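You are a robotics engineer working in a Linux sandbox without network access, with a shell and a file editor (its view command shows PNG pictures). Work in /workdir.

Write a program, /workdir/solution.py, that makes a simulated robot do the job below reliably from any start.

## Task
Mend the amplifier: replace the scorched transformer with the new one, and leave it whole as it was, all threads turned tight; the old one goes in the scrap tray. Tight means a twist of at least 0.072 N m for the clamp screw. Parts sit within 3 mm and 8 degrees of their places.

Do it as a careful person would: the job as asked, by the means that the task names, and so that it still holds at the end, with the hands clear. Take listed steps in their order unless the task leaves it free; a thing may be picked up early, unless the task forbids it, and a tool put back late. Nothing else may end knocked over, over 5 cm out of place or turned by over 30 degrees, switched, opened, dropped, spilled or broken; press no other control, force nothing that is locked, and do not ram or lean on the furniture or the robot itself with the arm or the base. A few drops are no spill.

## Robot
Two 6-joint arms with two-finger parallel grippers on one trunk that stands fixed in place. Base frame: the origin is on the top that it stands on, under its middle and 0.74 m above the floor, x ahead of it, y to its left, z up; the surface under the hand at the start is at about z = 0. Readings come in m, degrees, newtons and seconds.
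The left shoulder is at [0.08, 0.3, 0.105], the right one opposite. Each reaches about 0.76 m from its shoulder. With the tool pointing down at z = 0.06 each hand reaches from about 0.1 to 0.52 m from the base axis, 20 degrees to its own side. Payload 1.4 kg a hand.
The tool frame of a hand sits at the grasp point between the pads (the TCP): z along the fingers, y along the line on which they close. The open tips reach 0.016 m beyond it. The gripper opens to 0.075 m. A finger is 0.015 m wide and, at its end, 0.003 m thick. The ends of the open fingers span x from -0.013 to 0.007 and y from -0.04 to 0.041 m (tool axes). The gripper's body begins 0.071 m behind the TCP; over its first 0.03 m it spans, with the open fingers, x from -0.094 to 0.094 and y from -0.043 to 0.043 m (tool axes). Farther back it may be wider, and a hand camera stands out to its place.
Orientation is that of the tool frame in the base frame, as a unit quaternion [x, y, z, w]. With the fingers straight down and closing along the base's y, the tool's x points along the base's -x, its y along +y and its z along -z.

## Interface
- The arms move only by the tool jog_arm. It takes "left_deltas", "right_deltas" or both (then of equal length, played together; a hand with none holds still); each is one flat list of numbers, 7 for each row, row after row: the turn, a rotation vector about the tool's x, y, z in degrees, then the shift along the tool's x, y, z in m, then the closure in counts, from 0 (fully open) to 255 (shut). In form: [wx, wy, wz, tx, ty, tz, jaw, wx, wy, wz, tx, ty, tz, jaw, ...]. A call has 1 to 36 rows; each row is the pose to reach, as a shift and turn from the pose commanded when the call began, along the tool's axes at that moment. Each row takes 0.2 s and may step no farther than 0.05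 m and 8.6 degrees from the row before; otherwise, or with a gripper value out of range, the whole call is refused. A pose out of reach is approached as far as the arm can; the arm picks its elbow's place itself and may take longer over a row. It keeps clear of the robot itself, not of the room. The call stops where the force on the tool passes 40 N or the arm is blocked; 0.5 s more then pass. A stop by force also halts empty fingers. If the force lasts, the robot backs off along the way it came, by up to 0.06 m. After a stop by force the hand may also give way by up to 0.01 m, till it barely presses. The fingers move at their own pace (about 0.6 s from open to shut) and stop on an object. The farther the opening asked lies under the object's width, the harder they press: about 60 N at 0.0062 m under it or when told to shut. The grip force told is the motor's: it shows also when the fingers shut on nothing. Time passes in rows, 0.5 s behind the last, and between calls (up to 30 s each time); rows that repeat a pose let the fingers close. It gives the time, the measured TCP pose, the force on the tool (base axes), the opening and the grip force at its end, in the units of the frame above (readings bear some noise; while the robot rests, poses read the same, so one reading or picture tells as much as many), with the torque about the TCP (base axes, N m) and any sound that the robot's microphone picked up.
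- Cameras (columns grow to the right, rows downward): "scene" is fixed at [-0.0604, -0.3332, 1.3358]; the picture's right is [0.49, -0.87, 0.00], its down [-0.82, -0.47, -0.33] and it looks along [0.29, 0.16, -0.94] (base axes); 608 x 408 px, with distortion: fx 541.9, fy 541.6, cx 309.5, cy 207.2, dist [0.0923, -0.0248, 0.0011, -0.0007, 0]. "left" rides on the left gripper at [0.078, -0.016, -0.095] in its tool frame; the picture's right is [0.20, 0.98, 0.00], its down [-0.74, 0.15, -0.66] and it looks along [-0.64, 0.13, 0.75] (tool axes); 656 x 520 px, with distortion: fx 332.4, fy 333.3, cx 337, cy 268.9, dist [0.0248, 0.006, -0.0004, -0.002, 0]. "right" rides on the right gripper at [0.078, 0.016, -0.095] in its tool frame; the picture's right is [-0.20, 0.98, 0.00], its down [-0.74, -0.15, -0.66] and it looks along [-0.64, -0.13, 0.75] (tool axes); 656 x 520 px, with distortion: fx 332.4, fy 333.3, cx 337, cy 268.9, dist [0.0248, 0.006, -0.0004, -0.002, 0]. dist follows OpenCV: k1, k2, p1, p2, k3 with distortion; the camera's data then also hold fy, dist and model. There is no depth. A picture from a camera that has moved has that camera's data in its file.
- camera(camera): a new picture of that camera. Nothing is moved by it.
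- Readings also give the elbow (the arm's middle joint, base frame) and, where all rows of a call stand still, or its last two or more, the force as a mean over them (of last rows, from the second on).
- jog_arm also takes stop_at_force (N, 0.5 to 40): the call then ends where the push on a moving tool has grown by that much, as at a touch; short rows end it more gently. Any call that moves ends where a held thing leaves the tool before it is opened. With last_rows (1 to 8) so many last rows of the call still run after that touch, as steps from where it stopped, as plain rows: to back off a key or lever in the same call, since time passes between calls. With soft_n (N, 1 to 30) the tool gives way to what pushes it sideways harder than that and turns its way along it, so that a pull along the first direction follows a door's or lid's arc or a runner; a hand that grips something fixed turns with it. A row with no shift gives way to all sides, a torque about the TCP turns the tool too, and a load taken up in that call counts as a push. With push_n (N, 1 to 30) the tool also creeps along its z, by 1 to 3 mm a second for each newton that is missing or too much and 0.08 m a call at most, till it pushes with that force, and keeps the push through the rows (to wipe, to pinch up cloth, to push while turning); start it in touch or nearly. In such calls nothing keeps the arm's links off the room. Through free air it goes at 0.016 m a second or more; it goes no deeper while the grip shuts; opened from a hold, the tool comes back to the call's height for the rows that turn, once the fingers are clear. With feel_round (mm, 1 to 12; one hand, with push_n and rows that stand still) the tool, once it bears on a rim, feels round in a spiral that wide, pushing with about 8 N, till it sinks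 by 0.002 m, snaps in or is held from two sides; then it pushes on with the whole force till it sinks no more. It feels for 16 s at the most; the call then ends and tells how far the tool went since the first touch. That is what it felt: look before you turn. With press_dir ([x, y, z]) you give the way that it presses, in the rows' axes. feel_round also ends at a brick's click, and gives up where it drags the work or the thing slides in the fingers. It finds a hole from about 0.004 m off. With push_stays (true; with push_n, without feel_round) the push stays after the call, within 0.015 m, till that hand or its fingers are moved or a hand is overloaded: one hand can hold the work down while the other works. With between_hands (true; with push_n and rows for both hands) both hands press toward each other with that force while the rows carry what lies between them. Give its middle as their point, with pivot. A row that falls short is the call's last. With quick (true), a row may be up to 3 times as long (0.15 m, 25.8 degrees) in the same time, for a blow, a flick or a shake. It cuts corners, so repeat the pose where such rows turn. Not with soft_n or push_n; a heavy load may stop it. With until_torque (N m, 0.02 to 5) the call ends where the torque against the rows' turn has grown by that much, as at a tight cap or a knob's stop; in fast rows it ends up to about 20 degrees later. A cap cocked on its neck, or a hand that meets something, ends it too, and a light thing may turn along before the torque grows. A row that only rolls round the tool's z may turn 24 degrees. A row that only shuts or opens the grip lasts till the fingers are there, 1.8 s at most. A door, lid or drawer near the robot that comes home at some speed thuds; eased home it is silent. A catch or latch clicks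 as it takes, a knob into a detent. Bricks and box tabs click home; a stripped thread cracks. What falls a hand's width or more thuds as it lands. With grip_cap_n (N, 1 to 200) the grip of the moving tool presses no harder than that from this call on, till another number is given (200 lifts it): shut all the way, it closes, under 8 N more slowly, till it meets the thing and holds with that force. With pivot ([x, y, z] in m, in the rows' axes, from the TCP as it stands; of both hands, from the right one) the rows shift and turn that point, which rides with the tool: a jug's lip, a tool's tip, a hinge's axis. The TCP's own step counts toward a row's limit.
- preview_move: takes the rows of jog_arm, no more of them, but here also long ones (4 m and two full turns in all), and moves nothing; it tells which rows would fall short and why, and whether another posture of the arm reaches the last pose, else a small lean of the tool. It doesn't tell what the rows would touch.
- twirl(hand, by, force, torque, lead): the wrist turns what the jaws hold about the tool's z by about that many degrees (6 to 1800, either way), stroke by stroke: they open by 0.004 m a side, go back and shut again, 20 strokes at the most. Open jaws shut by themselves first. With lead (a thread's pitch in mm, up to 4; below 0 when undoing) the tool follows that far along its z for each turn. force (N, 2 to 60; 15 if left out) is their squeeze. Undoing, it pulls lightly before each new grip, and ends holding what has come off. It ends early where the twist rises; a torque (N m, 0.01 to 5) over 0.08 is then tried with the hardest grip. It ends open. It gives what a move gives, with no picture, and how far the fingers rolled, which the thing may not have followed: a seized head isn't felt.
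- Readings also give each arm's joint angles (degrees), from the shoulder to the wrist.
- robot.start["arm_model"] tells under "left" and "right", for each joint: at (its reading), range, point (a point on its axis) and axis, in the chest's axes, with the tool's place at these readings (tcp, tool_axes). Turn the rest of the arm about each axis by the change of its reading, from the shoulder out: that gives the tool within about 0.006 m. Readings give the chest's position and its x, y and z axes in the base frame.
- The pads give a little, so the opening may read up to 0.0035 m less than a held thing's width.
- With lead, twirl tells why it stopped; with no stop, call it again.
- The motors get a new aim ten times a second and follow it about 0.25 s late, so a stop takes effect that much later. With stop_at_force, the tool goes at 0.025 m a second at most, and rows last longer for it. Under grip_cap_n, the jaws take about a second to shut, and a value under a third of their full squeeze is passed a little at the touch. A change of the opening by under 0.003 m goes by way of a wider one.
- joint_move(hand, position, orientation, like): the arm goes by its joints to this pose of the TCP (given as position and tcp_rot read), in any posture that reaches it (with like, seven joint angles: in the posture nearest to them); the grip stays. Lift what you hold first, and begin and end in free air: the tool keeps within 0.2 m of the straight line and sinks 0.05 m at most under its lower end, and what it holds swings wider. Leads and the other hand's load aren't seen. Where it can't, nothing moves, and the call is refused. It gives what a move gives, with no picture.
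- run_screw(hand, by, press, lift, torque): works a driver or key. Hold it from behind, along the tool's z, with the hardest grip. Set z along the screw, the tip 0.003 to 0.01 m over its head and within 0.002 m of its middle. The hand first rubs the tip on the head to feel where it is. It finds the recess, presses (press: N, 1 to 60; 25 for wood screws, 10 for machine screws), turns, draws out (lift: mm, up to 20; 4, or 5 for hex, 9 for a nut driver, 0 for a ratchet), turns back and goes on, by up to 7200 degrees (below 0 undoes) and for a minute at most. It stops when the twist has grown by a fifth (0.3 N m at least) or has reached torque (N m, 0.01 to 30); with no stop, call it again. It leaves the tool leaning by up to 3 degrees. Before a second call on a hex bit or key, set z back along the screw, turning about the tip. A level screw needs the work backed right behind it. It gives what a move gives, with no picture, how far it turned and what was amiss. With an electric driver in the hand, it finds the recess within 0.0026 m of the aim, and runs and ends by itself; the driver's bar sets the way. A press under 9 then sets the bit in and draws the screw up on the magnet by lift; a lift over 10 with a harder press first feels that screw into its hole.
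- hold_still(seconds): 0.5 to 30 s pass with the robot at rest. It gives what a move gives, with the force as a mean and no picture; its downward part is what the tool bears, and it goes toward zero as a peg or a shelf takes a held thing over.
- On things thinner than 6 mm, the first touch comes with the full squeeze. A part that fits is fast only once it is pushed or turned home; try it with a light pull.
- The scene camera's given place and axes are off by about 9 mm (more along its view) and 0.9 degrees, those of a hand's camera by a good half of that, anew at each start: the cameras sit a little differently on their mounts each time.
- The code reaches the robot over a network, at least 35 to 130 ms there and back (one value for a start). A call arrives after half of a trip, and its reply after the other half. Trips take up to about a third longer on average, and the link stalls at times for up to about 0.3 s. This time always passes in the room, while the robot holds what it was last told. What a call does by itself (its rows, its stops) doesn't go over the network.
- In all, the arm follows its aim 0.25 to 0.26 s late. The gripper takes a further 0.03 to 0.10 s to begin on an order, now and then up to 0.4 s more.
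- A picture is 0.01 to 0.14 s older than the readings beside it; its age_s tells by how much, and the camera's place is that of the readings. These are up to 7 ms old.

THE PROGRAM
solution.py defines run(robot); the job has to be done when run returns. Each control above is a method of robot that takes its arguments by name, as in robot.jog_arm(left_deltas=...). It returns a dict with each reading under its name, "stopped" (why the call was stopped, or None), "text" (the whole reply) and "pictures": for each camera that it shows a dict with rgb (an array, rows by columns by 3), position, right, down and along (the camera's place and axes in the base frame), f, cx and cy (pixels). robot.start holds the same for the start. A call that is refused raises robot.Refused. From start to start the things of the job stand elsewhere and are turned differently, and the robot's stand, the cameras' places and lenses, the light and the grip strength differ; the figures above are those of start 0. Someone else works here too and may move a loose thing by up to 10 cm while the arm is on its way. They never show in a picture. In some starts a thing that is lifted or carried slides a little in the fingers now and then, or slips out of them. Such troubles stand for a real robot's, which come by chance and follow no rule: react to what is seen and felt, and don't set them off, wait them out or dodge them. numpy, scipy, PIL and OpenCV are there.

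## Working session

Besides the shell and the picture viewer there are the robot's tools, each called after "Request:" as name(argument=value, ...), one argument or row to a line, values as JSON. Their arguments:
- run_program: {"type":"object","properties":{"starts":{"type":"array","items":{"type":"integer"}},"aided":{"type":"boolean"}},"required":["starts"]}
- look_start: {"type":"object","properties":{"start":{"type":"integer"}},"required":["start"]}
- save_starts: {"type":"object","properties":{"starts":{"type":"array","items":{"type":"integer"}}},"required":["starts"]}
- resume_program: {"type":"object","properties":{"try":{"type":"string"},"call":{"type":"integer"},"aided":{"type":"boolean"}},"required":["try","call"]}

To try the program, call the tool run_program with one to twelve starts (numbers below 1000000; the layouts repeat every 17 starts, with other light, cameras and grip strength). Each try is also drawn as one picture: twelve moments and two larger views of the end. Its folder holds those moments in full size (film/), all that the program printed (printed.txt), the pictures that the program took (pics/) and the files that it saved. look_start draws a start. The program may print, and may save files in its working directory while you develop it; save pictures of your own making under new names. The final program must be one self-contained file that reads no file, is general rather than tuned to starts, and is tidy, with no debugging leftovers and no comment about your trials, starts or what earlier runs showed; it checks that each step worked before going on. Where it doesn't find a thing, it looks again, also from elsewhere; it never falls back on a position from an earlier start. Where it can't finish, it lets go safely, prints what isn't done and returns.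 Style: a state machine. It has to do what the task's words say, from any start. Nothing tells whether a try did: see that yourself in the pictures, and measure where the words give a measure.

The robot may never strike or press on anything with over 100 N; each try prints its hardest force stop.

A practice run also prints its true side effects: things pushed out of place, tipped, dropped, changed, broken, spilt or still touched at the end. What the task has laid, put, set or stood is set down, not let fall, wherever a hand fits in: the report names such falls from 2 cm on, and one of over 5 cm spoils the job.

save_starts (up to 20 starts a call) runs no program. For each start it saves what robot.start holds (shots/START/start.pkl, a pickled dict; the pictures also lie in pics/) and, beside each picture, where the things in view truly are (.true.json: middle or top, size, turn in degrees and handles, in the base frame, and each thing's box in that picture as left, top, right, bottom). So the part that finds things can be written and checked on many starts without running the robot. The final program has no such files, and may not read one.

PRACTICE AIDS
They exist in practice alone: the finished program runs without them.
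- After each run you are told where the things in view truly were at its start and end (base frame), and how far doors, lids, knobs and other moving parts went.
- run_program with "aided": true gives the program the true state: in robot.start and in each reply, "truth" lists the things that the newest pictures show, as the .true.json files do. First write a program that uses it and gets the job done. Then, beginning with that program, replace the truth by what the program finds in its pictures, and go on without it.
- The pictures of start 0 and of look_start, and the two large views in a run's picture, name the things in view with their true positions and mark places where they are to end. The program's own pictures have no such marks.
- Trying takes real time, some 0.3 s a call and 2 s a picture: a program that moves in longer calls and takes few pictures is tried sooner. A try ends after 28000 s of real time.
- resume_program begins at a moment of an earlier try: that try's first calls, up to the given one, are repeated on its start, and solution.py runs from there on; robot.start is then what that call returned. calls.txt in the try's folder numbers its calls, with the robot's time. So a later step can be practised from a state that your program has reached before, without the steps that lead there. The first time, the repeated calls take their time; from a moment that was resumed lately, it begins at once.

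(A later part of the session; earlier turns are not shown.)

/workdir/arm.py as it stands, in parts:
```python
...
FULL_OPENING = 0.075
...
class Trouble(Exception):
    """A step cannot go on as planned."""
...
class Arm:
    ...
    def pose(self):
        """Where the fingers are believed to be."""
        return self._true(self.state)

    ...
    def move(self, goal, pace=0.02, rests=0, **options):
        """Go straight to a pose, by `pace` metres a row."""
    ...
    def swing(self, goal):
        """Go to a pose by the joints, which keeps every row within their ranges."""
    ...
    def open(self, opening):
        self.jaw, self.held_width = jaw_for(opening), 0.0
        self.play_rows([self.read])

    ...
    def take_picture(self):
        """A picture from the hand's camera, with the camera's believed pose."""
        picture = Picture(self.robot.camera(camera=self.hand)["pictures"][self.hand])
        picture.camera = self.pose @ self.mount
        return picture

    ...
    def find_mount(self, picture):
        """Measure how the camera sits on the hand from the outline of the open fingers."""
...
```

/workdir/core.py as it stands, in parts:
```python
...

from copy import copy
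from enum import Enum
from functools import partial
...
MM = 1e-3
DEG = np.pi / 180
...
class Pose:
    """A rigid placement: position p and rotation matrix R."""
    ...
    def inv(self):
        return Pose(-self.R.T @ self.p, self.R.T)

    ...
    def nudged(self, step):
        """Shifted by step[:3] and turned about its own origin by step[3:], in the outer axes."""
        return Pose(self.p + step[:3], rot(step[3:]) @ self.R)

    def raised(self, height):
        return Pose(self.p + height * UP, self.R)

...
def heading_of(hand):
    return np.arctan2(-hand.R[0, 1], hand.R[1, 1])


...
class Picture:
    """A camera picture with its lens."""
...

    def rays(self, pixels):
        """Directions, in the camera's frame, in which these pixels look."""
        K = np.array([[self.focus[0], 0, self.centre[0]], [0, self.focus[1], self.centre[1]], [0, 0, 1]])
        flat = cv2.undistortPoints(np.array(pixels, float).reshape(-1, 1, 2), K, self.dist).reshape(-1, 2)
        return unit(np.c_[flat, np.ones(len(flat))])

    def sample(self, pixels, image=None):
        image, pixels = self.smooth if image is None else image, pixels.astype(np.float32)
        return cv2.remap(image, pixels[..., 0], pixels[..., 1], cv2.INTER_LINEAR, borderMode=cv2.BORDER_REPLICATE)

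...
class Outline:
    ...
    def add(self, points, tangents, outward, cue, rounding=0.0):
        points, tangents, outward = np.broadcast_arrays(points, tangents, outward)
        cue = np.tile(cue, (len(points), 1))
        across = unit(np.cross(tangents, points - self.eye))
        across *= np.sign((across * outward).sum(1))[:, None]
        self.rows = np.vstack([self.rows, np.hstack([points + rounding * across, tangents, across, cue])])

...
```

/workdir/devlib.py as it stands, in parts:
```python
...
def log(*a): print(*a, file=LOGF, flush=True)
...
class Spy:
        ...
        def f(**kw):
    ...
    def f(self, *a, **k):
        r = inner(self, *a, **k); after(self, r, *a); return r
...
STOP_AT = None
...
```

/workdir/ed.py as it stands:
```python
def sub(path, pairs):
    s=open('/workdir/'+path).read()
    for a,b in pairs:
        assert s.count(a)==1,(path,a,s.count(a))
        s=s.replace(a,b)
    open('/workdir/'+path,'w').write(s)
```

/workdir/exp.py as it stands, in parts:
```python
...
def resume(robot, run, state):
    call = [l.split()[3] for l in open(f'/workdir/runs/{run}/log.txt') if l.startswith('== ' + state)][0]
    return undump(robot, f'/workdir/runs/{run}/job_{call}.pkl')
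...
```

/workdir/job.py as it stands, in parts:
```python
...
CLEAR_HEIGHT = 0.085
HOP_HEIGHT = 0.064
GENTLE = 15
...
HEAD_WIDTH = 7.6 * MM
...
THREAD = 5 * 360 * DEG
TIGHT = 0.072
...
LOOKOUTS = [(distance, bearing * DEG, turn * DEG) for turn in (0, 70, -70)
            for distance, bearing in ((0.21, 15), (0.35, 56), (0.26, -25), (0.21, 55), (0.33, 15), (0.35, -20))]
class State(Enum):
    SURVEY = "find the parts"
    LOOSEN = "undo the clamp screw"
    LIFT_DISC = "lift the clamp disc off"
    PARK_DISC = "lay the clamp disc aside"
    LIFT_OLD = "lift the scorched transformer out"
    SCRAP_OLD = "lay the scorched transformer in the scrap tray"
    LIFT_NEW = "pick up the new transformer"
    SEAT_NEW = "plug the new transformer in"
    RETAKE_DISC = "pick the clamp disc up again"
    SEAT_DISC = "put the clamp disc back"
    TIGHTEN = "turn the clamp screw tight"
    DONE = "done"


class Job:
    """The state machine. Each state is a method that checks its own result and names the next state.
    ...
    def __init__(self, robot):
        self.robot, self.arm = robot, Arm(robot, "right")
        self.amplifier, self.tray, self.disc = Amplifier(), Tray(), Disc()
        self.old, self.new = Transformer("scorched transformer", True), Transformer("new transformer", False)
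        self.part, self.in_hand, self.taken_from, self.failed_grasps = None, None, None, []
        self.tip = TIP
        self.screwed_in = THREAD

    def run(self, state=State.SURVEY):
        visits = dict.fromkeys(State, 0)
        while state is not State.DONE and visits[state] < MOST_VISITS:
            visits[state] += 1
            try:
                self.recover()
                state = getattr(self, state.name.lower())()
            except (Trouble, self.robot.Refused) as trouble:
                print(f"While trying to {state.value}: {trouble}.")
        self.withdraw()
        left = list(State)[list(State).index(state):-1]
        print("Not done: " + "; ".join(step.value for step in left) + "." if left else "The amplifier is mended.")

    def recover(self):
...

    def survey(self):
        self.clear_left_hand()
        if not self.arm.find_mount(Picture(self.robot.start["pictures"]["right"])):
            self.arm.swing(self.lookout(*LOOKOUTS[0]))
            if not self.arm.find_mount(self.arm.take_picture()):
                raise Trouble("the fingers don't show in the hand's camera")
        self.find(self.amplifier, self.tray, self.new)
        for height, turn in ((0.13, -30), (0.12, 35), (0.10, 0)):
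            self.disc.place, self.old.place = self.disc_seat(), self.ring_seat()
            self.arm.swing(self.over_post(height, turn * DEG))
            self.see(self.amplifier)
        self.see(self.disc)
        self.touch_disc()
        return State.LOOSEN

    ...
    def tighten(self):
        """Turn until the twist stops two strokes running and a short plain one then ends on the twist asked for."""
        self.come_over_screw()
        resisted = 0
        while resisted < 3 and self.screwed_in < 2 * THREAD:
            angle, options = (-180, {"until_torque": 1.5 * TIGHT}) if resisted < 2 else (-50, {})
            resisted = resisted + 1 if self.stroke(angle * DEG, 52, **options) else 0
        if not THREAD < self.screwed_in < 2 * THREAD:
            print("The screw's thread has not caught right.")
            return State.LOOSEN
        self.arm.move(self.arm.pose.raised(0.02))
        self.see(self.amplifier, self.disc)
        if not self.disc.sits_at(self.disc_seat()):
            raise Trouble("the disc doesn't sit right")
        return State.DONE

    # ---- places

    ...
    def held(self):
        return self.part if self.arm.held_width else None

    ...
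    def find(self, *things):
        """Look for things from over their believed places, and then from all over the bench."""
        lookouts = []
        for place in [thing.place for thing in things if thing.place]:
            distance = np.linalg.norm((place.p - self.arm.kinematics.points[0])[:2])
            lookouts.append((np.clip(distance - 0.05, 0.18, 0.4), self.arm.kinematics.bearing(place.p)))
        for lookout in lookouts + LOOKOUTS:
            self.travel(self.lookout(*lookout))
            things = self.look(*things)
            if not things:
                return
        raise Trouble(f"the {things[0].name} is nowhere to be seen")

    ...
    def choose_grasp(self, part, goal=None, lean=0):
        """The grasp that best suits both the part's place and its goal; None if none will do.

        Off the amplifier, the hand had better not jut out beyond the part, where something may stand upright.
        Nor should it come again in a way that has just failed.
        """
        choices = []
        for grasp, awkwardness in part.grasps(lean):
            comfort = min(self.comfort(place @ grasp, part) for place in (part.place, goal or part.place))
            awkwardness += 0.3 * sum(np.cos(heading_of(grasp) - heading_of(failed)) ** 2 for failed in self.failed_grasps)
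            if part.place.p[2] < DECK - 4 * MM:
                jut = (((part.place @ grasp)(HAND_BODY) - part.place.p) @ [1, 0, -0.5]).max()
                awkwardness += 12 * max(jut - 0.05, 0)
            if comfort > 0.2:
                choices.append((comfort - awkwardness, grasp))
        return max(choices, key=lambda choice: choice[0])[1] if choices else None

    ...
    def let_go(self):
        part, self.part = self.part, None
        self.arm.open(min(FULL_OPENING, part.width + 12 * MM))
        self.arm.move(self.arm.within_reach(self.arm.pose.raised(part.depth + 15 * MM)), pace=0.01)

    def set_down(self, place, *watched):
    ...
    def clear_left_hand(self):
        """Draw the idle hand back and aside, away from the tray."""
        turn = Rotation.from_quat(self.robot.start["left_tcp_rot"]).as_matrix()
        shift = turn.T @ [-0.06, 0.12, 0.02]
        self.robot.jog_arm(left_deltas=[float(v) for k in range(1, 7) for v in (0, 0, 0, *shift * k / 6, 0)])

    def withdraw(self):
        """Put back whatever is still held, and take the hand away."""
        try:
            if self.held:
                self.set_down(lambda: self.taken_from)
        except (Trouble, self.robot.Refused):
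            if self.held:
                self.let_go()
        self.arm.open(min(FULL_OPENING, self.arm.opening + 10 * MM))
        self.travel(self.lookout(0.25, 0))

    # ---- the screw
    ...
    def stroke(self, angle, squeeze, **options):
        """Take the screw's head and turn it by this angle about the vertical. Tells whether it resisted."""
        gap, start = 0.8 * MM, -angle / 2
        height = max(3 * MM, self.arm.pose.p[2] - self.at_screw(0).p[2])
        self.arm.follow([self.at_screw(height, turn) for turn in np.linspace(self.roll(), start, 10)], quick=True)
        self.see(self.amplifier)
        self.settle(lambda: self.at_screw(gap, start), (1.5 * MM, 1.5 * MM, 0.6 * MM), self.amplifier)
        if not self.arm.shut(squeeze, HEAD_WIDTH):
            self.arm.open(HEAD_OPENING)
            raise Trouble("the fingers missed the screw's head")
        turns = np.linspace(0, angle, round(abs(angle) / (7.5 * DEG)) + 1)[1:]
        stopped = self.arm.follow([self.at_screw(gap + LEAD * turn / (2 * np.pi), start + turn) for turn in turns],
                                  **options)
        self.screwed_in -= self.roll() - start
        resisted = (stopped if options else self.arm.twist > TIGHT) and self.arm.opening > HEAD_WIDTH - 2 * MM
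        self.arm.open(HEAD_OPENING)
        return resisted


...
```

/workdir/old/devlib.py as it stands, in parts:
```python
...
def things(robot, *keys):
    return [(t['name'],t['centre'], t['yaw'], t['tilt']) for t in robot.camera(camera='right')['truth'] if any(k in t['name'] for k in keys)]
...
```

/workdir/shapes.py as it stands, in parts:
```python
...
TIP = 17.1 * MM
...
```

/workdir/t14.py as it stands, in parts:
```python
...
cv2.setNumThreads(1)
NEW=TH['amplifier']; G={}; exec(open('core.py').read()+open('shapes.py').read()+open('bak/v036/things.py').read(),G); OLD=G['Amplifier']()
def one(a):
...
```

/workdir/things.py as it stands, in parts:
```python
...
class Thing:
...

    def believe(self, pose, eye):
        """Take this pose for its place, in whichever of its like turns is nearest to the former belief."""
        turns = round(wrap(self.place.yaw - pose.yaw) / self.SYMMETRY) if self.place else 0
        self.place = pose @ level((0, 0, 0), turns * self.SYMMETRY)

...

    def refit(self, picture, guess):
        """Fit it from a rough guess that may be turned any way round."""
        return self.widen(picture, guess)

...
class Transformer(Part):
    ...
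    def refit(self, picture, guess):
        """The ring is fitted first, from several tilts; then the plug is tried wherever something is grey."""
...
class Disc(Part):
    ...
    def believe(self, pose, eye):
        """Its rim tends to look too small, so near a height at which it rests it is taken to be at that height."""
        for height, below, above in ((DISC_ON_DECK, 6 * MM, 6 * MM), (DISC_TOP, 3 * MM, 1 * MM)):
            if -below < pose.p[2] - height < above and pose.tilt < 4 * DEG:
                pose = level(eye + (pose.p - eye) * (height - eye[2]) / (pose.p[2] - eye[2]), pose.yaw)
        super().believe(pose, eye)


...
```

Request:
resume_program(
  try="036_start44",
  call=127,
  aided=true,
)

```text
start 44: the program ran to its end; ended at 631 s after 209 calls; force stops 0; side effects: none; picture: runs/038_start44/film.png
truly, at the start (base frame, m): amplifier chassis middle [0.23, -0.16, 0.031], turned -84.0 degrees; new transformer middle [0.47, -0.356, 0.024], turned 45.0 degrees; clamp disc middle [0.219, -0.126, 0.053], turned -84.0 degrees; scorched transformer middle [0.22, -0.136, 0.037], turned -84.0 degrees; scrap top [0.34, 0.096, 0.004], turned -104.0 degrees; yellow test lead middle [0.37, 0.27, 0.003]; red test lead middle [0.369, 0.38, 0.003]; yellow plug middle [0.246, 0.297, 0.007], turned -90.0 degrees; spares board middle [0.358, -0.434, 0.011], turned -96.0 degrees; red plug middle [0.256, 0.353, 0.007], turned -90.0 degrees; yellow plug middle [0.246, 0.243, 0.007], turned -90.0 degrees; red plug middle [0.256, 0.407, 0.007], turned -90.0 degrees; cross screwdriver middle [0.351, -0.496, 0.024], turned -6.0 degrees; scrap tray middle [0.34, 0.096, 0.015], turned -104.0 degrees; leaflet middle [0.639, -0.164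, 0.133], turned -91.0 degrees; yellow polishing cloth middle [0.569, 0.56, 0.017], its own corners [[0.551, 0.566, 0.001], [0.525, 0.49, 0.001], [0.629, 0.551, 0.001], [0.66, 0.613, 0.001]], 22% lying open
truly, at the end (base frame, m): amplifier chassis middle [0.23, -0.16, 0.031], turned -84.0 degrees; new transformer middle [0.47, -0.356, 0.024], turned 45.0 degrees; clamp disc middle [0.193, -0.096, 0.044], turned -110.0 degrees; scrap top [0.34, 0.096, 0.004], turned -104.0 degrees; red test lead middle [0.369, 0.38, 0.003]; red plug middle [0.256, 0.407, 0.007], turned -90.0 degrees; red plug middle [0.256, 0.353, 0.007], turned -90.0 degrees; spares board middle [0.358, -0.434, 0.011], turned -96.0 degrees; yellow plug middle [0.246, 0.297, 0.007], turned -90.0 degrees; yellow test lead middle [0.37, 0.27, 0.003]; cross screwdriver middle [0.351, -0.496, 0.024], turned -6.0 degrees; yellow plug middle [0.246, 0.243, 0.007], turned -90.0 degrees; yellow polishing cloth middle [0.569, 0.56, 0.017], its own corners [[0.551, 0.566, 0.001], [0.525, 0.49, 0.001], [0.629, 0.551, 0.001], [0.66, 0.613, 0.001]], 22% lying open; drive drum middle [0.08, -0.495, 0.013], turned -86.0 degrees; leaflet middle [0.639, -0.164, 0.133], turned -91.0 degrees; folded blue t-shirt middle [0.239, 0.738, 0.029], turned -89.0 degrees
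While trying to lay the clamp disc aside: dropped.
While trying to lay the clamp disc aside: dropped.
While trying to lift the clamp disc off: the clamp disc is not to be seen.
While trying to lift the clamp disc off: the clamp disc is not to be seen.
While trying to lift the clamp disc off: the clamp disc is not to be seen.
While trying to lift the clamp disc off: the clamp disc is not to be seen.
While trying to lift the clamp disc off: the clamp disc is not to be seen.
Not done: lift the clamp disc off; lay the clamp disc aside; lift the scorched transformer out; lay the scorched transformer in the scrap tray; pick up the new transformer; plug the new transformer in; pick the clamp disc up again; put the clamp disc back; turn the clamp screw tight.
```

```bash
cd /workdir; grep -E "^ L|TROUBLE|DROP|grasp" runs/038_start44/log.txt | grep -v "SEARCH cla -" | sed -E "s/  +/ /g; s/\[ /[/g; s/amp [0-9]+\/[0-9]+ \[[^]]*\]//" | cut -c1-190 | head -50
```

```text
DROP 0.48 ('disc', array([-43.5, -31. , 29. ]), 0) ('screw', array([-43.4, -30. , 34. ]), 1)
!! TROUBLE dropped ['park_disc:979', 'set_down:1224', 'travel:1445']
 L135 tip [7.8 -52. 133.9]  | cla - | SEARCH cla 64/64 [179.1 -84.3 32.9 0.4 -0. ] TRUE [183. -86. 29.] 0 -87.0
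grasp (180, 0)
 L138 tip [-42.7 -32.1 85. ]  | cla 64/64 [0. 1.2 -2.9 1.2 -0.3 -0. ] TRUE [183. -86. 29.] 0 -87.0
 L140 tip [-43.4 -31.7 53.2]  | cla 60/64 [0. 1.1 -1.7 0.5 -0.5 -0. ] TRUE [183. -86. 29.] 0 -87.0
 L142 tip [-44. -31.7 29.8]  | cla 52/64 [0.2 1.3 -1.7 0.9 -0.3 0. ] TRUE [183. -86. 29.] 0 -87.0
 L144 tip [-44.4 -31.6 29.8] cla 51/64 [0.7 0.4 -1. 0.3 -0.6 -0. ] |  HELD in [0.2 -0.4 12. ] at [-44.1 -31.3 35. 0.9 0.1] TRUE [184. -86. 29.] 0 -87.0
 L146 tip [-45. -30.8 42.2] cla 52/64 [0. 0. -0. 0.2 -0.1 0. ] |  HELD in [0.2 -0.4 12.1] at [-44.8 -30.4 47.4 1.1 0.3] TRUE [185. -85. 41.] 0 -87.0
DROP 0.475 ('disc', array([-31.5, -22.2, 44. ]), 64) ('screw', array([-32.6, -23.1, 43. ]), 64)
!! TROUBLE dropped ['park_disc:979', 'set_down:1224', 'travel:1445']
 L181 tip [-113.1 54. 131.8]  | cla - | SEARCH cla 63/64 [185.6 -95.7 44.4 34.9 6.8] TRUE [193. -97. 44.] 64 -109.0
grasp (60, 14)
 L184 tip [-31.8 -21.7 86.7]  | cla 58/64 [-0. 0.5 2.8 52. -12.5 69. ] TRUE [193. -97. 44.] 64 -109.0
 L186 tip [-33.2 -23.5 64.6]  | cla 56/64 [-0.4 -0.1 1.9 29.1 -29.1 75.3] TRUE [193. -97. 44.] 64 -109.0
 L188 tip [-34.2 -22.4 66.1]  | cla 59/64 [1. -0.7 -2.6 4.9 -10.1 -4.3] TRUE [193. -97. 44.] 64 -109.0
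 L190 tip [-33.6 -20. 64.5]  | cla 57/64 [-2.5 0. 3.1 5.8 -11.1 -4.6] TRUE [193. -97. 44.] 64 -109.0
 L192 tip [-34. -21.5 68.9]  | cla 56/64 [-1.1 -0.3 -0.6 5.1 -10.4 -4.5] TRUE [193. -97. 44.] 64 -109.0
!! TROUBLE the clamp disc is not to be seen ['lift_disc:965', 'take:1208', 'settle:1191', 'see:1103']
 L225 tip [-112.5 54.5 132.1]  | cla 64/64 [3.9 1.9 -3.5 -26.7 19.8 96.8] TRUE [193. -96. 44.] 62 -110.0
grasp (60, 14)
 L228 tip [-32.5 -21.8 85.4]  | cla 55/64 [-0. 0. 2. 36.4 -15. 76.2] TRUE [193. -96. 44.] 62 -110.0
 L230 tip [-32.8 -23. 65.4]  | cla 60/64 [-1.3 0.2 1.7 5.5 -28.6 79.3] TRUE [193. -96. 44.] 62 -110.0
 L232 tip [-33.3 -20.1 67.6]  | cla 60/64 [-1.8 -0.7 -0.5 -26.6 -40.5 72.6] TRUE [193. -96. 44.] 62 -110.0
!! TROUBLE the clamp disc is not to be seen ['lift_disc:965', 'take:1208', 'settle:1191', 'see:1103']
 L265 tip [-114.8 54.3 130.4]  | cla 64/64 [3.4 0.9 -2.7 -23.2 42.4 93.1] TRUE [193. -96. 44.] 62 -110.0
grasp (-165, 14)
!! TROUBLE the clamp disc is not to be seen ['lift_disc:965', 'take:1204', 'see:1103']
 L298 tip [-113. 52.6 132.5]  | cla 63/64 [-0. -0.3 -0.5 0.6 -1.1 -0.2] TRUE [193. -96. 44.] 62 -110.0
grasp (-165, 7)
!! TROUBLE the clamp disc is not to be seen ['lift_disc:965', 'take:1204', 'see:1103']
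 L331 tip [-113.6 52.5 131.7]  | cla 64/64 [0.1 -0. 0.1 -0.4 -0.4 0.3] TRUE [193. -96. 44.] 62 -110.0
grasp (-165, 7)
!! TROUBLE the clamp disc is not to be seen ['lift_disc:965', 'take:1204', 'see:1103']
```

```bash
cd /workdir && python - <<'E'
s=open('things.py').read()
a=s.index('''    def refit(self, picture, guess):
        """After a fall'''); b=s.index('''    def believe(self, pose, eye):
        """Its rim''')
open('things.py','w').write(s[:a]+s[b:])
E
diff bak/v036/things.py things.py | grep -c '^[<>]'
cat explib.py > exp.py; cat >> exp.py <<'E'
def run(robot):
    global STOP_AT
    job = resume(robot, '036_start44', 'PARK_DISC'); STOP_AT = 'TIGHTEN'
    shifts = {('scrap_old', 'tray'): (.07, -.07, 20), ('lift_new', 'new'): (-.07, -.07, 70), ('retake_disc', 'disc'): (.0, .06, 0),
              ('seat_new', 'amplifier'): (.05, -.05, 10)}
    inner = Job.travel
    def travel(self, goal):
        names = [f.name for f in traceback.extract_stack()]
        for (state, name), (x, y, t) in list(shifts.items()):
            if state in names and 'find' not in names:
                del shifts[state, name]; th = getattr(self, name); old = th.place
                th.place = old.nudged(np.r_[x, y, 0, 0, 0, t * DEG]); log('DROP fake move', name)
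                if name == 'amplifier':
                    self.arm.state[12:] += x, y, t * DEG
                    self.disc.place = th.place @ old.inv @ self.disc.place
                goal = Pose(goal.p + [x, y, 0], goal.R)
        inner(self, goal)
    Job.travel = travel
    job.run(State.PARK_DISC)
E
sh mk
```

```text
34
```

Request:
resume_program(
  try="036_start44",
  call=127,
  aided=true,
)

```text
start 44: the program ran to its end; ended at 349 s after 109 calls; force stops 0; side effects: none; picture: runs/039_start44/film.png
truly, at the start (base frame, m): amplifier chassis middle [0.23, -0.16, 0.031], turned -84.0 degrees; new transformer middle [0.47, -0.356, 0.024], turned 45.0 degrees; clamp disc middle [0.219, -0.126, 0.053], turned -84.0 degrees; scorched transformer middle [0.22, -0.136, 0.037], turned -84.0 degrees; scrap top [0.34, 0.096, 0.004], turned -104.0 degrees; yellow test lead middle [0.37, 0.27, 0.003]; red test lead middle [0.369, 0.38, 0.003]; yellow plug middle [0.246, 0.297, 0.007], turned -90.0 degrees; spares board middle [0.358, -0.434, 0.011], turned -96.0 degrees; red plug middle [0.256, 0.353, 0.007], turned -90.0 degrees; yellow plug middle [0.246, 0.243, 0.007], turned -90.0 degrees; red plug middle [0.256, 0.407, 0.007], turned -90.0 degrees; cross screwdriver middle [0.351, -0.496, 0.024], turned -6.0 degrees; scrap tray middle [0.34, 0.096, 0.015], turned -104.0 degrees; leaflet middle [0.639, -0.164, 0.133], turned -91.0 degrees; yellow polishing cloth middle [0.569, 0.56, 0.017], its own corners [[0.551, 0.566, 0.001], [0.525, 0.49, 0.001], [0.629, 0.551, 0.001], [0.66, 0.613, 0.001]], 22% lying open
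truly, at the end (base frame, m): amplifier chassis middle [0.23, -0.16, 0.031], turned -84.0 degrees; new transformer middle [0.22, -0.136, 0.037], turned -84.0 degrees; clamp disc middle [0.219, -0.126, 0.053], turned -94.0 degrees; scorched transformer middle [0.375, 0.081, 0.019], turned -110.0 degrees; scrap top [0.34, 0.096, 0.004], turned -104.0 degrees; red test lead middle [0.369, 0.38, 0.003]; red plug middle [0.256, 0.407, 0.007], turned -90.0 degrees; red plug middle [0.256, 0.353, 0.007], turned -90.0 degrees; spares board middle [0.358, -0.434, 0.011], turned -96.0 degrees; yellow plug middle [0.246, 0.297, 0.007], turned -90.0 degrees; yellow test lead middle [0.37, 0.27, 0.003]; cross screwdriver middle [0.351, -0.496, 0.024], turned -6.0 degrees; yellow plug middle [0.246, 0.243, 0.007], turned -90.0 degrees; yellow polishing cloth middle [0.569, 0.56, 0.017], its own corners [[0.551, 0.566, 0.001], [0.525, 0.49, 0.001], [0.629, 0.551, 0.001], [0.66, 0.613, 0.001]], 22% lying open; drive drum middle [0.08, -0.495, 0.013], turned -86.0 degrees; folded blue t-shirt middle [0.239, 0.738, 0.029], turned -89.0 degrees
While trying to lay the scorched transformer in the scrap tray: the scrap tray is not to be seen.
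While trying to pick up the new transformer: the new transformer is not to be seen.
While trying to plug the new transformer in: the amplifier has moved.
While trying to pick the clamp disc up again: there is no way to take the clamp disc.
While trying to pick the clamp disc up again: the clamp disc has moved.
The amplifier is mended.
```

```bash
cd /workdir; ./ev 039_start44 200
```

```text
== PARK_DISC 128 == LIFT_OLD 138 grasp (165, 21)
== SCRAP_OLD 151 spot [0. -24. 4. 0. 173.6] 1
DROP fake move tray
L154 sco 89/104 [0.1 0.1 -0.1 0.2 0.2 -0. ] | amp - | scr - | SEARCH scr - HELD in [9.3 -0.1 21.7] at [-128.8 229.2 88.2 0.5 -25.8] TRUE [432. 16. 101.] 0 -110.0
!! TROUBLE the scrap tray is not to be seen ['scrap_old:983', 'set_down:1213', 'see:1091']
L156 sco 80/104 [-0. -0. 0.1 -0. 0. -0.1] | amp - | scr - | SEARCH scr 69/69 [336.4 102.3 -1.2 0.3 -103.8] HELD in [9.3 -0.1 21.7] at [-86.6 143.5 127.3 13. -37.8] TRUE [351. -32. 141.] 13 -121.0
== SCRAP_OLD 156 spot [0. -36. 4. 0. 173.7] 1
== LIFT_NEW 165 grasp (-150, 0)
grasp (-150, 0)
DROP fake move new
L171 amp - | new - | SEARCH new - TRUE [470. -356. 24.] 0 45.0
!! TROUBLE the new transformer is not to be seen ['lift_new:993', 'take:1192', 'see:1091']
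L173 amp - | new - | SEARCH new 90/90 [459.7 -365. 8.1 0.5 45.4] TRUE [470. -356. 24.] 0 45.0
== LIFT_NEW 173 grasp (-150, 0)
grasp (-150, 0)
== SEAT_NEW 187 DROP fake move amplifier
L190 new 86/124 [-0.3 -0.1 -0.1 -0.3 0.1 0.6] | amp - | SEARCH amp 186/212 [215.4 -126.9 0.1 0.7 -84.1] HELD in [-0.9 -0.2 22.5] at [51.6 42.1 86.5 0.7 0.4] TRUE [268. -183. 101.] 0 -84.0
!! TROUBLE the amplifier has moved ['seat_new:1000', 'insert:1232', 'see:1094']
== SEAT_NEW 190 == RETAKE_DISC 206 grasp None
!! TROUBLE there is no way to take the clamp disc ['retake_disc:1007', 'take:1189']
L209  cla - | SEARCH cla 41/41 [168. -67.1 33.7 0.5 -0. ] TRUE [173. -68. 29.] 0 -84.0
== RETAKE_DISC 209 grasp (135, 0)
DROP fake move disc
L212  cla - | SEARCH cla 56/60 [165.7 -68.3 35.7 3.3 0. ] TRUE [173. -68. 29.] 0 -84.0
!! TROUBLE the clamp disc has moved ['retake_disc:1007', 'take:1192', 'see:1094']
== RETAKE_DISC 212 grasp (135, 0)
== SEAT_DISC 222 == TIGHTEN 233 
```

```bash
cd /workdir && python - <<'E'
from ed import sub
sub('core.py',[('from copy import copy\n','from contextlib import suppress\nfrom copy import copy\n')])
sub('job.py',[
('''    SURVEY = "find the parts"
''','''    PREPARE = "get the hands ready"
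    SURVEY = "find the parts"
'''),
('def run(self, state=State.SURVEY):','def run(self, state=State.PREPARE):'),
('''        self.withdraw()
        left = list(State)''','''        self.withdraw()
        if visits[State.TIGHTEN] and state in (State.LOOSEN, State.LIFT_DISC):
            state = State.SEAT_DISC
        left = list(State)'''),
('''    def survey(self):
        self.clear_left_hand()
        if not self.arm.find_mount(Picture(self.robot.start["pictures"]["right"])):
            self.arm.swing(self.lookout(*LOOKOUTS[0]))
            if not self.arm.find_mount(self.arm.take_picture()):
                raise Trouble("the fingers don't show in the hand's camera")
        self.find(self.amplifier, self.tray, self.new)
''','''    def prepare(self):
        self.clear_left_hand()
        picture = Picture(self.robot.start["pictures"]["right"])
        for lookout in LOOKOUTS:
            if self.arm.find_mount(picture):
                return State.SURVEY
            self.travel(self.lookout(*lookout))
            picture = self.arm.take_picture()
        raise Trouble("the fingers don't show in the hand's camera")

    def survey(self):
        self.find(self.amplifier, self.tray, self.new)
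'''),
('''            awkwardness += 0.3 * sum(np.cos(heading_of(grasp) - heading_of(failed)) ** 2 for failed in self.failed_grasps)
''','''            for failed in self.failed_grasps:
                awkwardness += 0.3 * np.cos(heading_of(grasp) - heading_of(failed)) ** 2
'''),
('''    def travel(self, goal):
        """Go, high enough to clear everything, to over this pose. Near the post, the disc need only hop."""
        here = self.arm.pose
        lowest = (here @ self.in_hand)(self.held.hull)[:, 2].min() if self.held else here.p[2] - TIP
        hop = self.held is self.disc and np.linalg.norm((here.p - self.amplifier.place.p)[:2]) < 0.09
        rise = (HOP_HEIGHT if hop else CLEAR_HEIGHT) - lowest
''','''    def height(self):
        """How far over the bench the lowest point of the hand or its load is."""
        here = self.arm.pose
        return (here @ self.in_hand)(self.held.hull)[:, 2].min() if self.held else here.p[2] - TIP

    def travel(self, goal):
        """Go, high enough to clear everything, to over this pose. Near the post, the disc need only hop."""
        here = self.arm.pose
        hop = self.held is self.disc and np.linalg.norm((here.p - self.amplifier.place.p)[:2]) < 0.09
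        rise = (HOP_HEIGHT if hop else CLEAR_HEIGHT) - self.height()
'''),
('''        """Draw the idle hand back and aside, away from the tray."""
        turn = Rotation.from_quat(self.robot.start["left_tcp_rot"]).as_matrix()
        shift = turn.T @ [-0.06, 0.12, 0.02]
''','''        """Draw the idle hand back and aside, away from the tray."""
        now = self.robot.hold_still(seconds=0.5)
        goal = np.add(self.robot.start["left_position"], [-0.06, 0.12, 0.02])
        shift = Rotation.from_quat(now["left_tcp_rot"]).inv().apply(goal - now["left_position"])
'''),
('''        """Put back whatever is still held, and take the hand away."""
        try:
            if self.held:
                self.set_down(lambda: self.taken_from)
        except (Trouble, self.robot.Refused):
            if self.held:
                self.let_go()
        self.arm.open(min(FULL_OPENING, self.arm.opening + 10 * MM))
        self.travel(self.lookout(0.25, 0))
''','''        """Put back whatever is still held, or else lower it till it touches, and take the hand away."""
        with suppress(Trouble, self.robot.Refused):
            if self.held:
                self.set_down(lambda: self.taken_from)
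        with suppress(Trouble, self.robot.Refused):
            if self.held:
                self.arm.move(self.arm.pose.raised(-self.height()), pace=5 * MM, stop_at_force=GENTLE)
                self.let_go()
            self.arm.open(min(FULL_OPENING, self.arm.opening + 10 * MM))
            self.travel(self.lookout(0.25, 0))
''')])
E
cat explib.py > exp.py; cat >> exp.py <<'E'
def run(robot):
    job = resume(robot, '036_start47', 'TIGHTEN')
    job.screwed_in = -400 * DEG
    job.run(State.TIGHTEN)
E
sh mk; python -c "import solution"; grep "^== TIGHT" runs/036_start47/log.txt; awk 'length>120{print FILENAME": "FNR}' core.py shapes.py things.py arm.py job.py
```

```text
== TIGHTEN call 222 21:14:30
```

Request:
resume_program(
  try="036_start47",
  call=222,
  aided=true,
)

```text
start 47: the program ran to its end; ended at 825 s after 354 calls; force stops 0; side effects: none; picture: runs/040_start47/film.png
truly, at the start (base frame, m): amplifier chassis middle [0.417, -0.204, 0.031], turned -91.0 degrees; new transformer middle [0.264, -0.288, 0.015], turned 146.0 degrees; clamp disc middle [0.41, -0.169, 0.053], turned -91.0 degrees; clamp screw middle [0.41, -0.169, 0.052], turned -91.0 degrees; scorched transformer middle [0.41, -0.178, 0.037], turned -91.0 degrees; scrap top [0.373, 0.118, 0.004], turned -72.0 degrees; yellow test lead middle [0.37, 0.27, 0.003]; red test lead middle [0.369, 0.38, 0.003]; yellow plug middle [0.246, 0.297, 0.007], turned -90.0 degrees; yellow plug middle [0.246, 0.243, 0.007], turned -90.0 degrees; scrap tray middle [0.373, 0.118, 0.015], turned -72.0 degrees; spares board middle [0.34, -0.48, 0.011], turned -93.0 degrees; leaflet middle [0.625, -0.188, 0.133], turned -89.0 degrees; cross screwdriver middle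 [0.337, -0.542, 0.024], turned -3.0 degrees; yellow polishing cloth middle [0.569, 0.56, 0.017], its own corners [[0.551, 0.566, 0.001], [0.525, 0.49, 0.001], [0.629, 0.551, 0.001], [0.66, 0.613, 0.001]], 22% lying open; blue test lead middle [0.369, -0.66, 0.003]
truly, at the end (base frame, m): amplifier chassis middle [0.417, -0.204, 0.031], turned -91.0 degrees; new transformer middle [0.41, -0.179, 0.037], turned -91.0 degrees; clamp disc middle [0.411, -0.169, 0.053], turned -92.0 degrees; clamp screw middle [0.41, -0.169, 0.052], turned -72.0 degrees; scrap top [0.373, 0.118, 0.004], turned -72.0 degrees; red test lead middle [0.369, 0.38, 0.003]; yellow plug middle [0.246, 0.297, 0.007], turned -90.0 degrees; yellow test lead middle [0.37, 0.27, 0.003]; spares board middle [0.34, -0.48, 0.011], turned -93.0 degrees; yellow plug middle [0.246, 0.243, 0.007], turned -90.0 degrees; cross screwdriver middle [0.337, -0.542, 0.024], turned -3.0 degrees; yellow polishing cloth middle [0.569, 0.56, 0.017], its own corners [[0.551, 0.566, 0.001], [0.525, 0.49, 0.001], [0.629, 0.551, 0.001], [0.66, 0.613, 0.001]], 22% lying open; drive drum middle [0.08, -0.495, 0.013], turned -86.0 degrees; leaflet middle [0.625, -0.188, 0.133], turned -89.0 degrees; scrap tray middle [0.373, 0.118, 0.015], turned -72.0 degrees; blue plug middle [0.246, -0.633, 0.007], turned -90.0 degrees
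The screw's thread has not caught right.
While trying to lift the clamp disc off: the screw still holds the disc.
The amplifier is mended.
```

```bash
cd /workdir; ./ev 040_start47 200; grep "STROKE" runs/040_start47/log.txt | sed -E "s/STROKE (-?[0-9]+) (.)[a-z]+ (-?[0-9]+).*'screw', ([0-9.]+).*/\2\3:\4/" | tr '\n' ' '; ./sec 040_start47 LIFT_DISC SEAT_DISC 170 | grep -E -A1 "rows 5 s15" | head -12
```

```text
== TIGHTEN 223 == LOOSEN 321 == LIFT_DISC 390 grasp (135, 0)
!! TROUBLE the screw still holds the disc ['lift_disc:969']
== LIFT_DISC 405 == LOOSEN 405 == LIFT_DISC 434 grasp (135, 0)
== SEAT_DISC 450 == TIGHTEN 461 
F-220:0.056 F-41:0.055 F139:0.055 F318:0.054 F498:0.054 F677:0.054 F856:0.053 F1036:0.053 F1215:0.052 F1395:0.052 T1453:0.052 T1456:0.052 T1505:0.052 F1325:0.052 F1146:0.053 F967:0.053 F787:0.053 F608:0.054 F428:0.054 F249:0.055 F69:0.055 F-110:0.055 F180:0.056 F1:0.056 F-179:0.056 F179:0.056 F359:0.055 F539:0.055 F718:0.054 F898:0.054 F1077:0.054 F1257:0.053 F1437:0.053 F1616:0.052 F1796:0.052 T1849:0.052 T1862:0.052 T1911:0.052  397 t581 rows 5 s15 F [3.1 0.4 1.4] Tz 0.0 w 63.5 0.0 
 L398 tip [0.4 0.5 54.7] amp 154/180 [0 0.1 -0.1 0 -0.1 -0.2] | cla 64/64 [0.4 0.2 -0.4 0.6 -0.7 0.] TRUE [410. -169. 53.] 0 -91.0
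--
 401 t584 rows 5 s15 F [3.1 0.9 0.] Tz -0.01 w 46.7 46.8 stopped in row 4 (right hand): the force on the tool changed by as muc
 L402 tip [-0.2 0.4 57.1] cla 61/64 [0. 0 0 0.1 0 0.] | amp 157/182 [-0.3 -0.1 0 -0.1 0 0.1] HELD in [0.3 -0.5 12.] at [0.5 0.5 62.1 0.8 0.1] TRUE [411. -169. 56.] 0 -92.
--
 407 t591 rows 5 s15 F [0.9 1.1 1.1] Tz 0.04 w 17.7 0.0 
 L408 tip [0.3 -0.1 71.6] amp 210/261 [-0.1 0 -0.2 0 -0.1 0.1]
--
 441 t637 rows 5 s15 F [0.3 -0.3 0.4] Tz 0.05 w 62.8 0.1 
 L442 tip [0.1 0.7 55.7] amp 158/184 [-0.1 0 -0.2 0 0 -0.] | cla 63/64 [0.1 0.1 -0.2 0.2 -1. 0.] TRUE [410. -169. 53.] 0 -92.0
--
```

```bash
cd /workdir; ls runs/036_start47 | grep -v "pkl" | tr '\n' ' '; tail -8 runs/036_start47/calls.txt | cut -c1-200; ls runs/036_start47/pics | tail -4; ls runs/036_start47/film | head -20 | tr '\n' ' '
```

```text
calls.txt film film.png log.txt pics printed.txt solution.py 326 460.0 s jog_arm
327 462.0 s jog_arm
328 463.3 s jog_arm
329 464.3 s jog_arm
330 464.3 s camera
331 465.4 s jog_arm
332 466.2 s jog_arm
333 469.5 s jog_arm
366_right.json
366_right.png
372_right.json
372_right.png
00_0s.png 01_25s.png 02_50s.png 03_73s.png 04_98s.png 05_123s.png 06_147s.png 07_190s.png 08_244s.png 09_310s.png 10_390s.png 11_470s.png 
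```

```bash
cd /workdir && python - <<'E'
from ed import sub
sub('job.py',[
('''        self.screwed_in = THREAD

''','''        self.screwed_in, self.last_twist = THREAD, 0.0

'''),
('''            raise Trouble("the disc doesn't sit right")
        return State.DONE
''','''            raise Trouble("the disc doesn't sit right")
        print(f"The clamp screw went in by {self.screwed_in / (2 * np.pi):.2f} turns, to {self.last_twist:.2f} N m.")
        return State.DONE
'''),
('''        resisted = (stopped if options else self.arm.twist > TIGHT) and self.arm.opening > HEAD_WIDTH - 2 * MM
''','''        self.last_twist = self.arm.twist
        resisted = (stopped if options else self.last_twist > TIGHT) and self.arm.opening > HEAD_WIDTH - 2 * MM
''')])
E
cat core.py shapes.py things.py arm.py job.py > solution.py
python - <<'E'
import ast,re
s=open('/workdir/solution.py').read(); t=ast.parse(s)
names=set()
for n in ast.walk(t):
    if isinstance(n,(ast.FunctionDef,ast.ClassDef)): names.add(n.name)
    if isinstance(n,ast.Name) and isinstance(n.ctx,ast.Store): names.add(n.id)
    if isinstance(n,ast.Attribute) and isinstance(n.ctx,ast.Store): names.add(n.attr)
    if isinstance(n,ast.arg): names.add(n.arg)
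print('once:',sorted(n for n in names if len(re.findall(r'\b'+n+r'\b',s))<2))
print('long:',[i+1 for i,l in enumerate(s.split('\n')) if len(l)>120], len(s.split('\n')))
E
grep -nE "open\(.*['\"]|pickle|truth|import " solution.py; sed -n '/^class Thing/,/^class Amplifier/p' things.py
```

```text
once: ['__call__', '__matmul__', 'lift_disc', 'lift_new', 'lift_old', 'loosen', 'park_disc', 'prepare', 'rays', 'retake_disc', 'scrap_old', 'seat_disc', 'seat_new', 'survey', 'tighten']
long: [] 1341
8:from contextlib import suppress
9:from copy import copy
10:from enum import Enum
11:from functools import partial
13:import cv2
14:import numpy as np
15:from scipy.spatial.transform import Rotation
class Thing:
    """Something on the bench. `place` is where it was last seen; it is `lost` until it is seen again."""

    SPREAD = FEWEST_HITS = LEAST_SHARE = None
    RANGE = NEARNESS = 1
    SURE_SHARE = 0.85
    REFIT_GAIN = 1.25
    SYMMETRY = 360 * DEG

    def __init__(self, name, outline, patches, rest_height=0.0):
        self.name, self.outline, self.patches, self.rest_height = name, outline, patches, rest_height
        self.place, self.lost = None, False

    def believe(self, pose, eye):
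        """Take this pose for its place, in whichever of its like turns is nearest to the former belief."""
        turns = round(wrap(self.place.yaw - pose.yaw) / self.SYMMETRY) if self.place else 0
        self.place = pose @ level((0, 0, 0), turns * self.SYMMETRY)

    def fit(self, picture, guess, reaches=(8, 5, 3, 3), nearness=1):
        return Fit(picture, self.outline, guess, self.SPREAD * nearness, reaches)

    def widen(self, picture, guess):
        """Fit it from a rough guess."""
        return self.fit(picture, guess, (30, 20, 12, 8, 5, 3, 3))

    def refit(self, picture, guess):
        """Fit it from a rough guess that may be turned any way round."""
        return self.widen(picture, guess)

    def fits_around(self, picture, guess):
        return [self.refit(picture, guess)]

    def is_good(self, fit, fewest_hits):
        return fit.hits >= fewest_hits and fit.share >= self.LEAST_SHARE and fit.pose.p[2] > -0.02

    def track(self, picture, guess, second_try=None):
        """Fit it near where it should be. Unless that fit is a sure one, the second try may outdo it."""
        fit = self.fit(picture, guess, nearness=self.NEARNESS)
        if second_try and fit.share < self.SURE_SHARE:
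            other = second_try(picture, guess)
            if other.hits > self.REFIT_GAIN * fit.hits:
                fit = other
        return fit if self.is_good(fit, 0.7 * self.FEWEST_HITS) else None

    def search(self, picture):
        """Fit it anywhere on the bench that is seen steeply enough, trying the places where its colours show."""
        views = [likeness(picture, patch.colour, BENCH + (self.rest_height + patch.centre[2] * MM) * UP)
                 for patch in self.patches]
        yaws = np.arange(0, 360, 8) * DEG
        scores = np.array([np.mean([cv2.filter2D(view, -1, patch.kernel(yaw), borderType=cv2.BORDER_CONSTANT)
                                    for view, patch in zip(views, self.patches)], 0) for yaw in yaws])
        scores *= unit(picture.camera.p - BENCH)[..., 2] > np.sin(22 * DEG)
        if self.place:
            scores *= np.linalg.norm((BENCH - self.place.p)[..., :2], axis=2) < self.RANGE
        fits = []
        for _ in range(3):
            best, row, column = np.unravel_index(scores.argmax(), scores.shape)
            if scores[best, row, column] < 0.1:
                break
            fits += self.fits_around(picture, level(BENCH[row, column] + self.rest_height * UP, yaws[best]))
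            scores[:, np.linalg.norm(BENCH - BENCH[row, column], axis=2) < 0.04] = 0
        return most_hits([fit for fit in fits if self.is_good(fit, self.FEWEST_HITS)])


class Part(Thing):
    """A thing that the hand takes. It doesn't get far from where it was last seen, so look-alikes are left out."""

    RANGE = 0.15
    width = opening = squeeze = grasp_height = grasp_slack = top = headings = best_heading = hull = None

    @property
    def depth(self):
        """How far the fingertips reach down past its top."""
        return self.top - self.grasp_height + TIP

    def gap(self, points):
        """How far the nearest of these points is from its round body; a little closer will do on top."""
        x, y, z = self.place.inv(points).T
        return np.maximum(np.hypot(x, y) - self.width / 2, z - self.top + 3 * MM).min()

    def sits_at(self, seat):
        miss = seat.inv @ self.place
        turn = miss.yaw - self.SYMMETRY * round(miss.yaw / self.SYMMETRY)
        return np.linalg.norm(miss.p) < 3 * MM and max(miss.tilt, abs(turn)) < 5 * DEG

    def grasps(self, best_lean):
        """Poses of the hand in the part's frame, each with how awkward it is."""
        return [(hand_down(self.grasp_height * UP, heading * DEG, lean * DEG),
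                 0.1 * abs(wrap((heading - self.best_heading) * DEG)) + 0.01 * abs(lean - best_lean))
                for heading in self.headings for lean in (0, 7, 14, 21)]


class Transformer(Part):
    SPREAD = np.r_[np.full(3, 0.01), 6 * DEG, 6 * DEG, 15 * DEG]
    FEWEST_HITS, LEAST_SHARE, SURE_SHARE, REFIT_GAIN = 50, 0.62, 1, 1.02
    width, opening, top, squeeze = 57.6 * MM, 74 * MM, 30 * MM, 40
    grasp_height, grasp_slack = 24 * MM, 2 * MM
    headings, best_heading = [*range(135, 226, 15), *range(-30, 31, 10)], 165
    hull = np.vstack([cylinder(29, 0, 30), MM * np.array([[47, y, z] for y in (-10, 10) for z in (5, 22)])])

    def __init__(self, name, scorched):
        patches = [Patch(BLACK if scorched else ORANGE, (0, 0, 20), rounding=29), Patch(GREY, (39, 0, 18), (7, 9))]
        super().__init__(name, partial(transformer_outline, scorched=scorched), patches, 9 * MM)

    def refit(self, picture, guess):
        """The ring is fitted first, from several tilts; then the plug is tried wherever something is grey."""
        middle, lid = Pose(self.top / 2 * UP), MM * np.mgrid[34:47:3, -8:9:2, 21:22].reshape(3, -1).T
        rough = self.widen(picture, guess).pose @ middle
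        rings = [self.fit(picture, level(rough.p, rough.yaw) @ Pose(R=rot([x * DEG, y * DEG, 0])) @ middle.inv)
                 for x, y in ((0, 0), (16, 0), (-16, 0), (0, 16), (0, -16))]
        turns = [most_hits(rings).pose @ level((0, 0, 0), turn * DEG) for turn in range(0, 360, 5)]
        grey = likeness(picture, GREY, np.array([turn(lid) for turn in turns])).mean(1)
        tries = [self.fit(picture, turns[index], (5, 3)) for index in np.flatnonzero(grey >= 0.5 * grey.max())]
        return self.fit(picture, most_hits(rings + tries).pose, (4, 3, 3))


class Disc(Part):
    SPREAD = spread(0.01, 2 * DEG)
    FEWEST_HITS, LEAST_SHARE, SYMMETRY = 32, 0.5, 1 * DEG
    width, opening, top, squeeze = 47 * MM, 63 * MM, 8 * MM, 50
    grasp_height, grasp_slack = TIP - 5.7 * MM, (2 * MM, 2 * MM, 1 * MM)
    headings, best_heading = range(0, 360, 15), 135
    hull = cylinder(24, -14, 4)

    def __init__(self):
        super().__init__("clamp disc", disc_outline, [Patch(STEEL, (0, 0, 0), rounding=23)], 30 * MM)

    def believe(self, pose, eye):
        """Its rim tends to look too small, so near a height at which it rests it is taken to be at that height."""
        for height, below, above in ((DISC_ON_DECK, 6 * MM, 6 * MM), (DISC_TOP, 3 * MM, 1 * MM)):
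            if -below < pose.p[2] - height < above and pose.tilt < 4 * DEG:
                pose = level(eye + (pose.p - eye) * (height - eye[2]) / (pose.p[2] - eye[2]), pose.yaw)
        super().believe(pose, eye)


class Amplifier(Thing):
```

```bash
cd /workdir && python - <<'E'
from ed import sub
s=open('core.py').read()
a=s.index('    def rays(self'); b=s.index('    def sample(self')
open('core.py','w').write(s[:a]+s[b:])
sub('things.py',[
('''    SPREAD = FEWEST_HITS = LEAST_SHARE = None
    RANGE = NEARNESS = 1
    SURE_SHARE = 0.85
    REFIT_GAIN = 1.25
    SYMMETRY = 360 * DEG
''','''    SPREAD = None           # how far a rough guess may be off
    NEARNESS = 1            # the share of that which is left when the thing is tracked
    FEWEST_HITS = None      # how many points of the outline have to lie on edges
    LEAST_SHARE = None      # and what share they are of those that show
    SURE_SHARE = 0.85       # from this share on, no second try is made
    REFIT_GAIN = 1.25       # by how much a second try has to outdo the first
    SYMMETRY = 360 * DEG    # the least turn after which it looks the same
    search_range = 1.0      # how far from its last place it is looked for
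'''),
('axis=2) < self.RANGE','axis=2) < self.search_range'),
('''    """A thing that the hand takes. It doesn't get far from where it was last seen, so look-alikes are left out."""

    RANGE = 0.15
''','''    """A thing that the hand takes. It has look-alikes, so it is first looked for near its last place."""

    search_range = 0.15
''')])
sub('job.py',[('''        raise Trouble(f"the {things[0].name} is nowhere to be seen")''','''        things[0].search_range += 0.1
        raise Trouble(f"the {things[0].name} is nowhere to be seen")''')])
E
cat core.py shapes.py things.py arm.py job.py > solution.py && python -c "import solution" && mkdir -p bak/v041 && cp core.py shapes.py things.py arm.py job.py solution.py bak/v041/ && python t10.py
```

```text
501 none 44 time 0.28

share [0.75 0.79 0.85 0.9 ]
```

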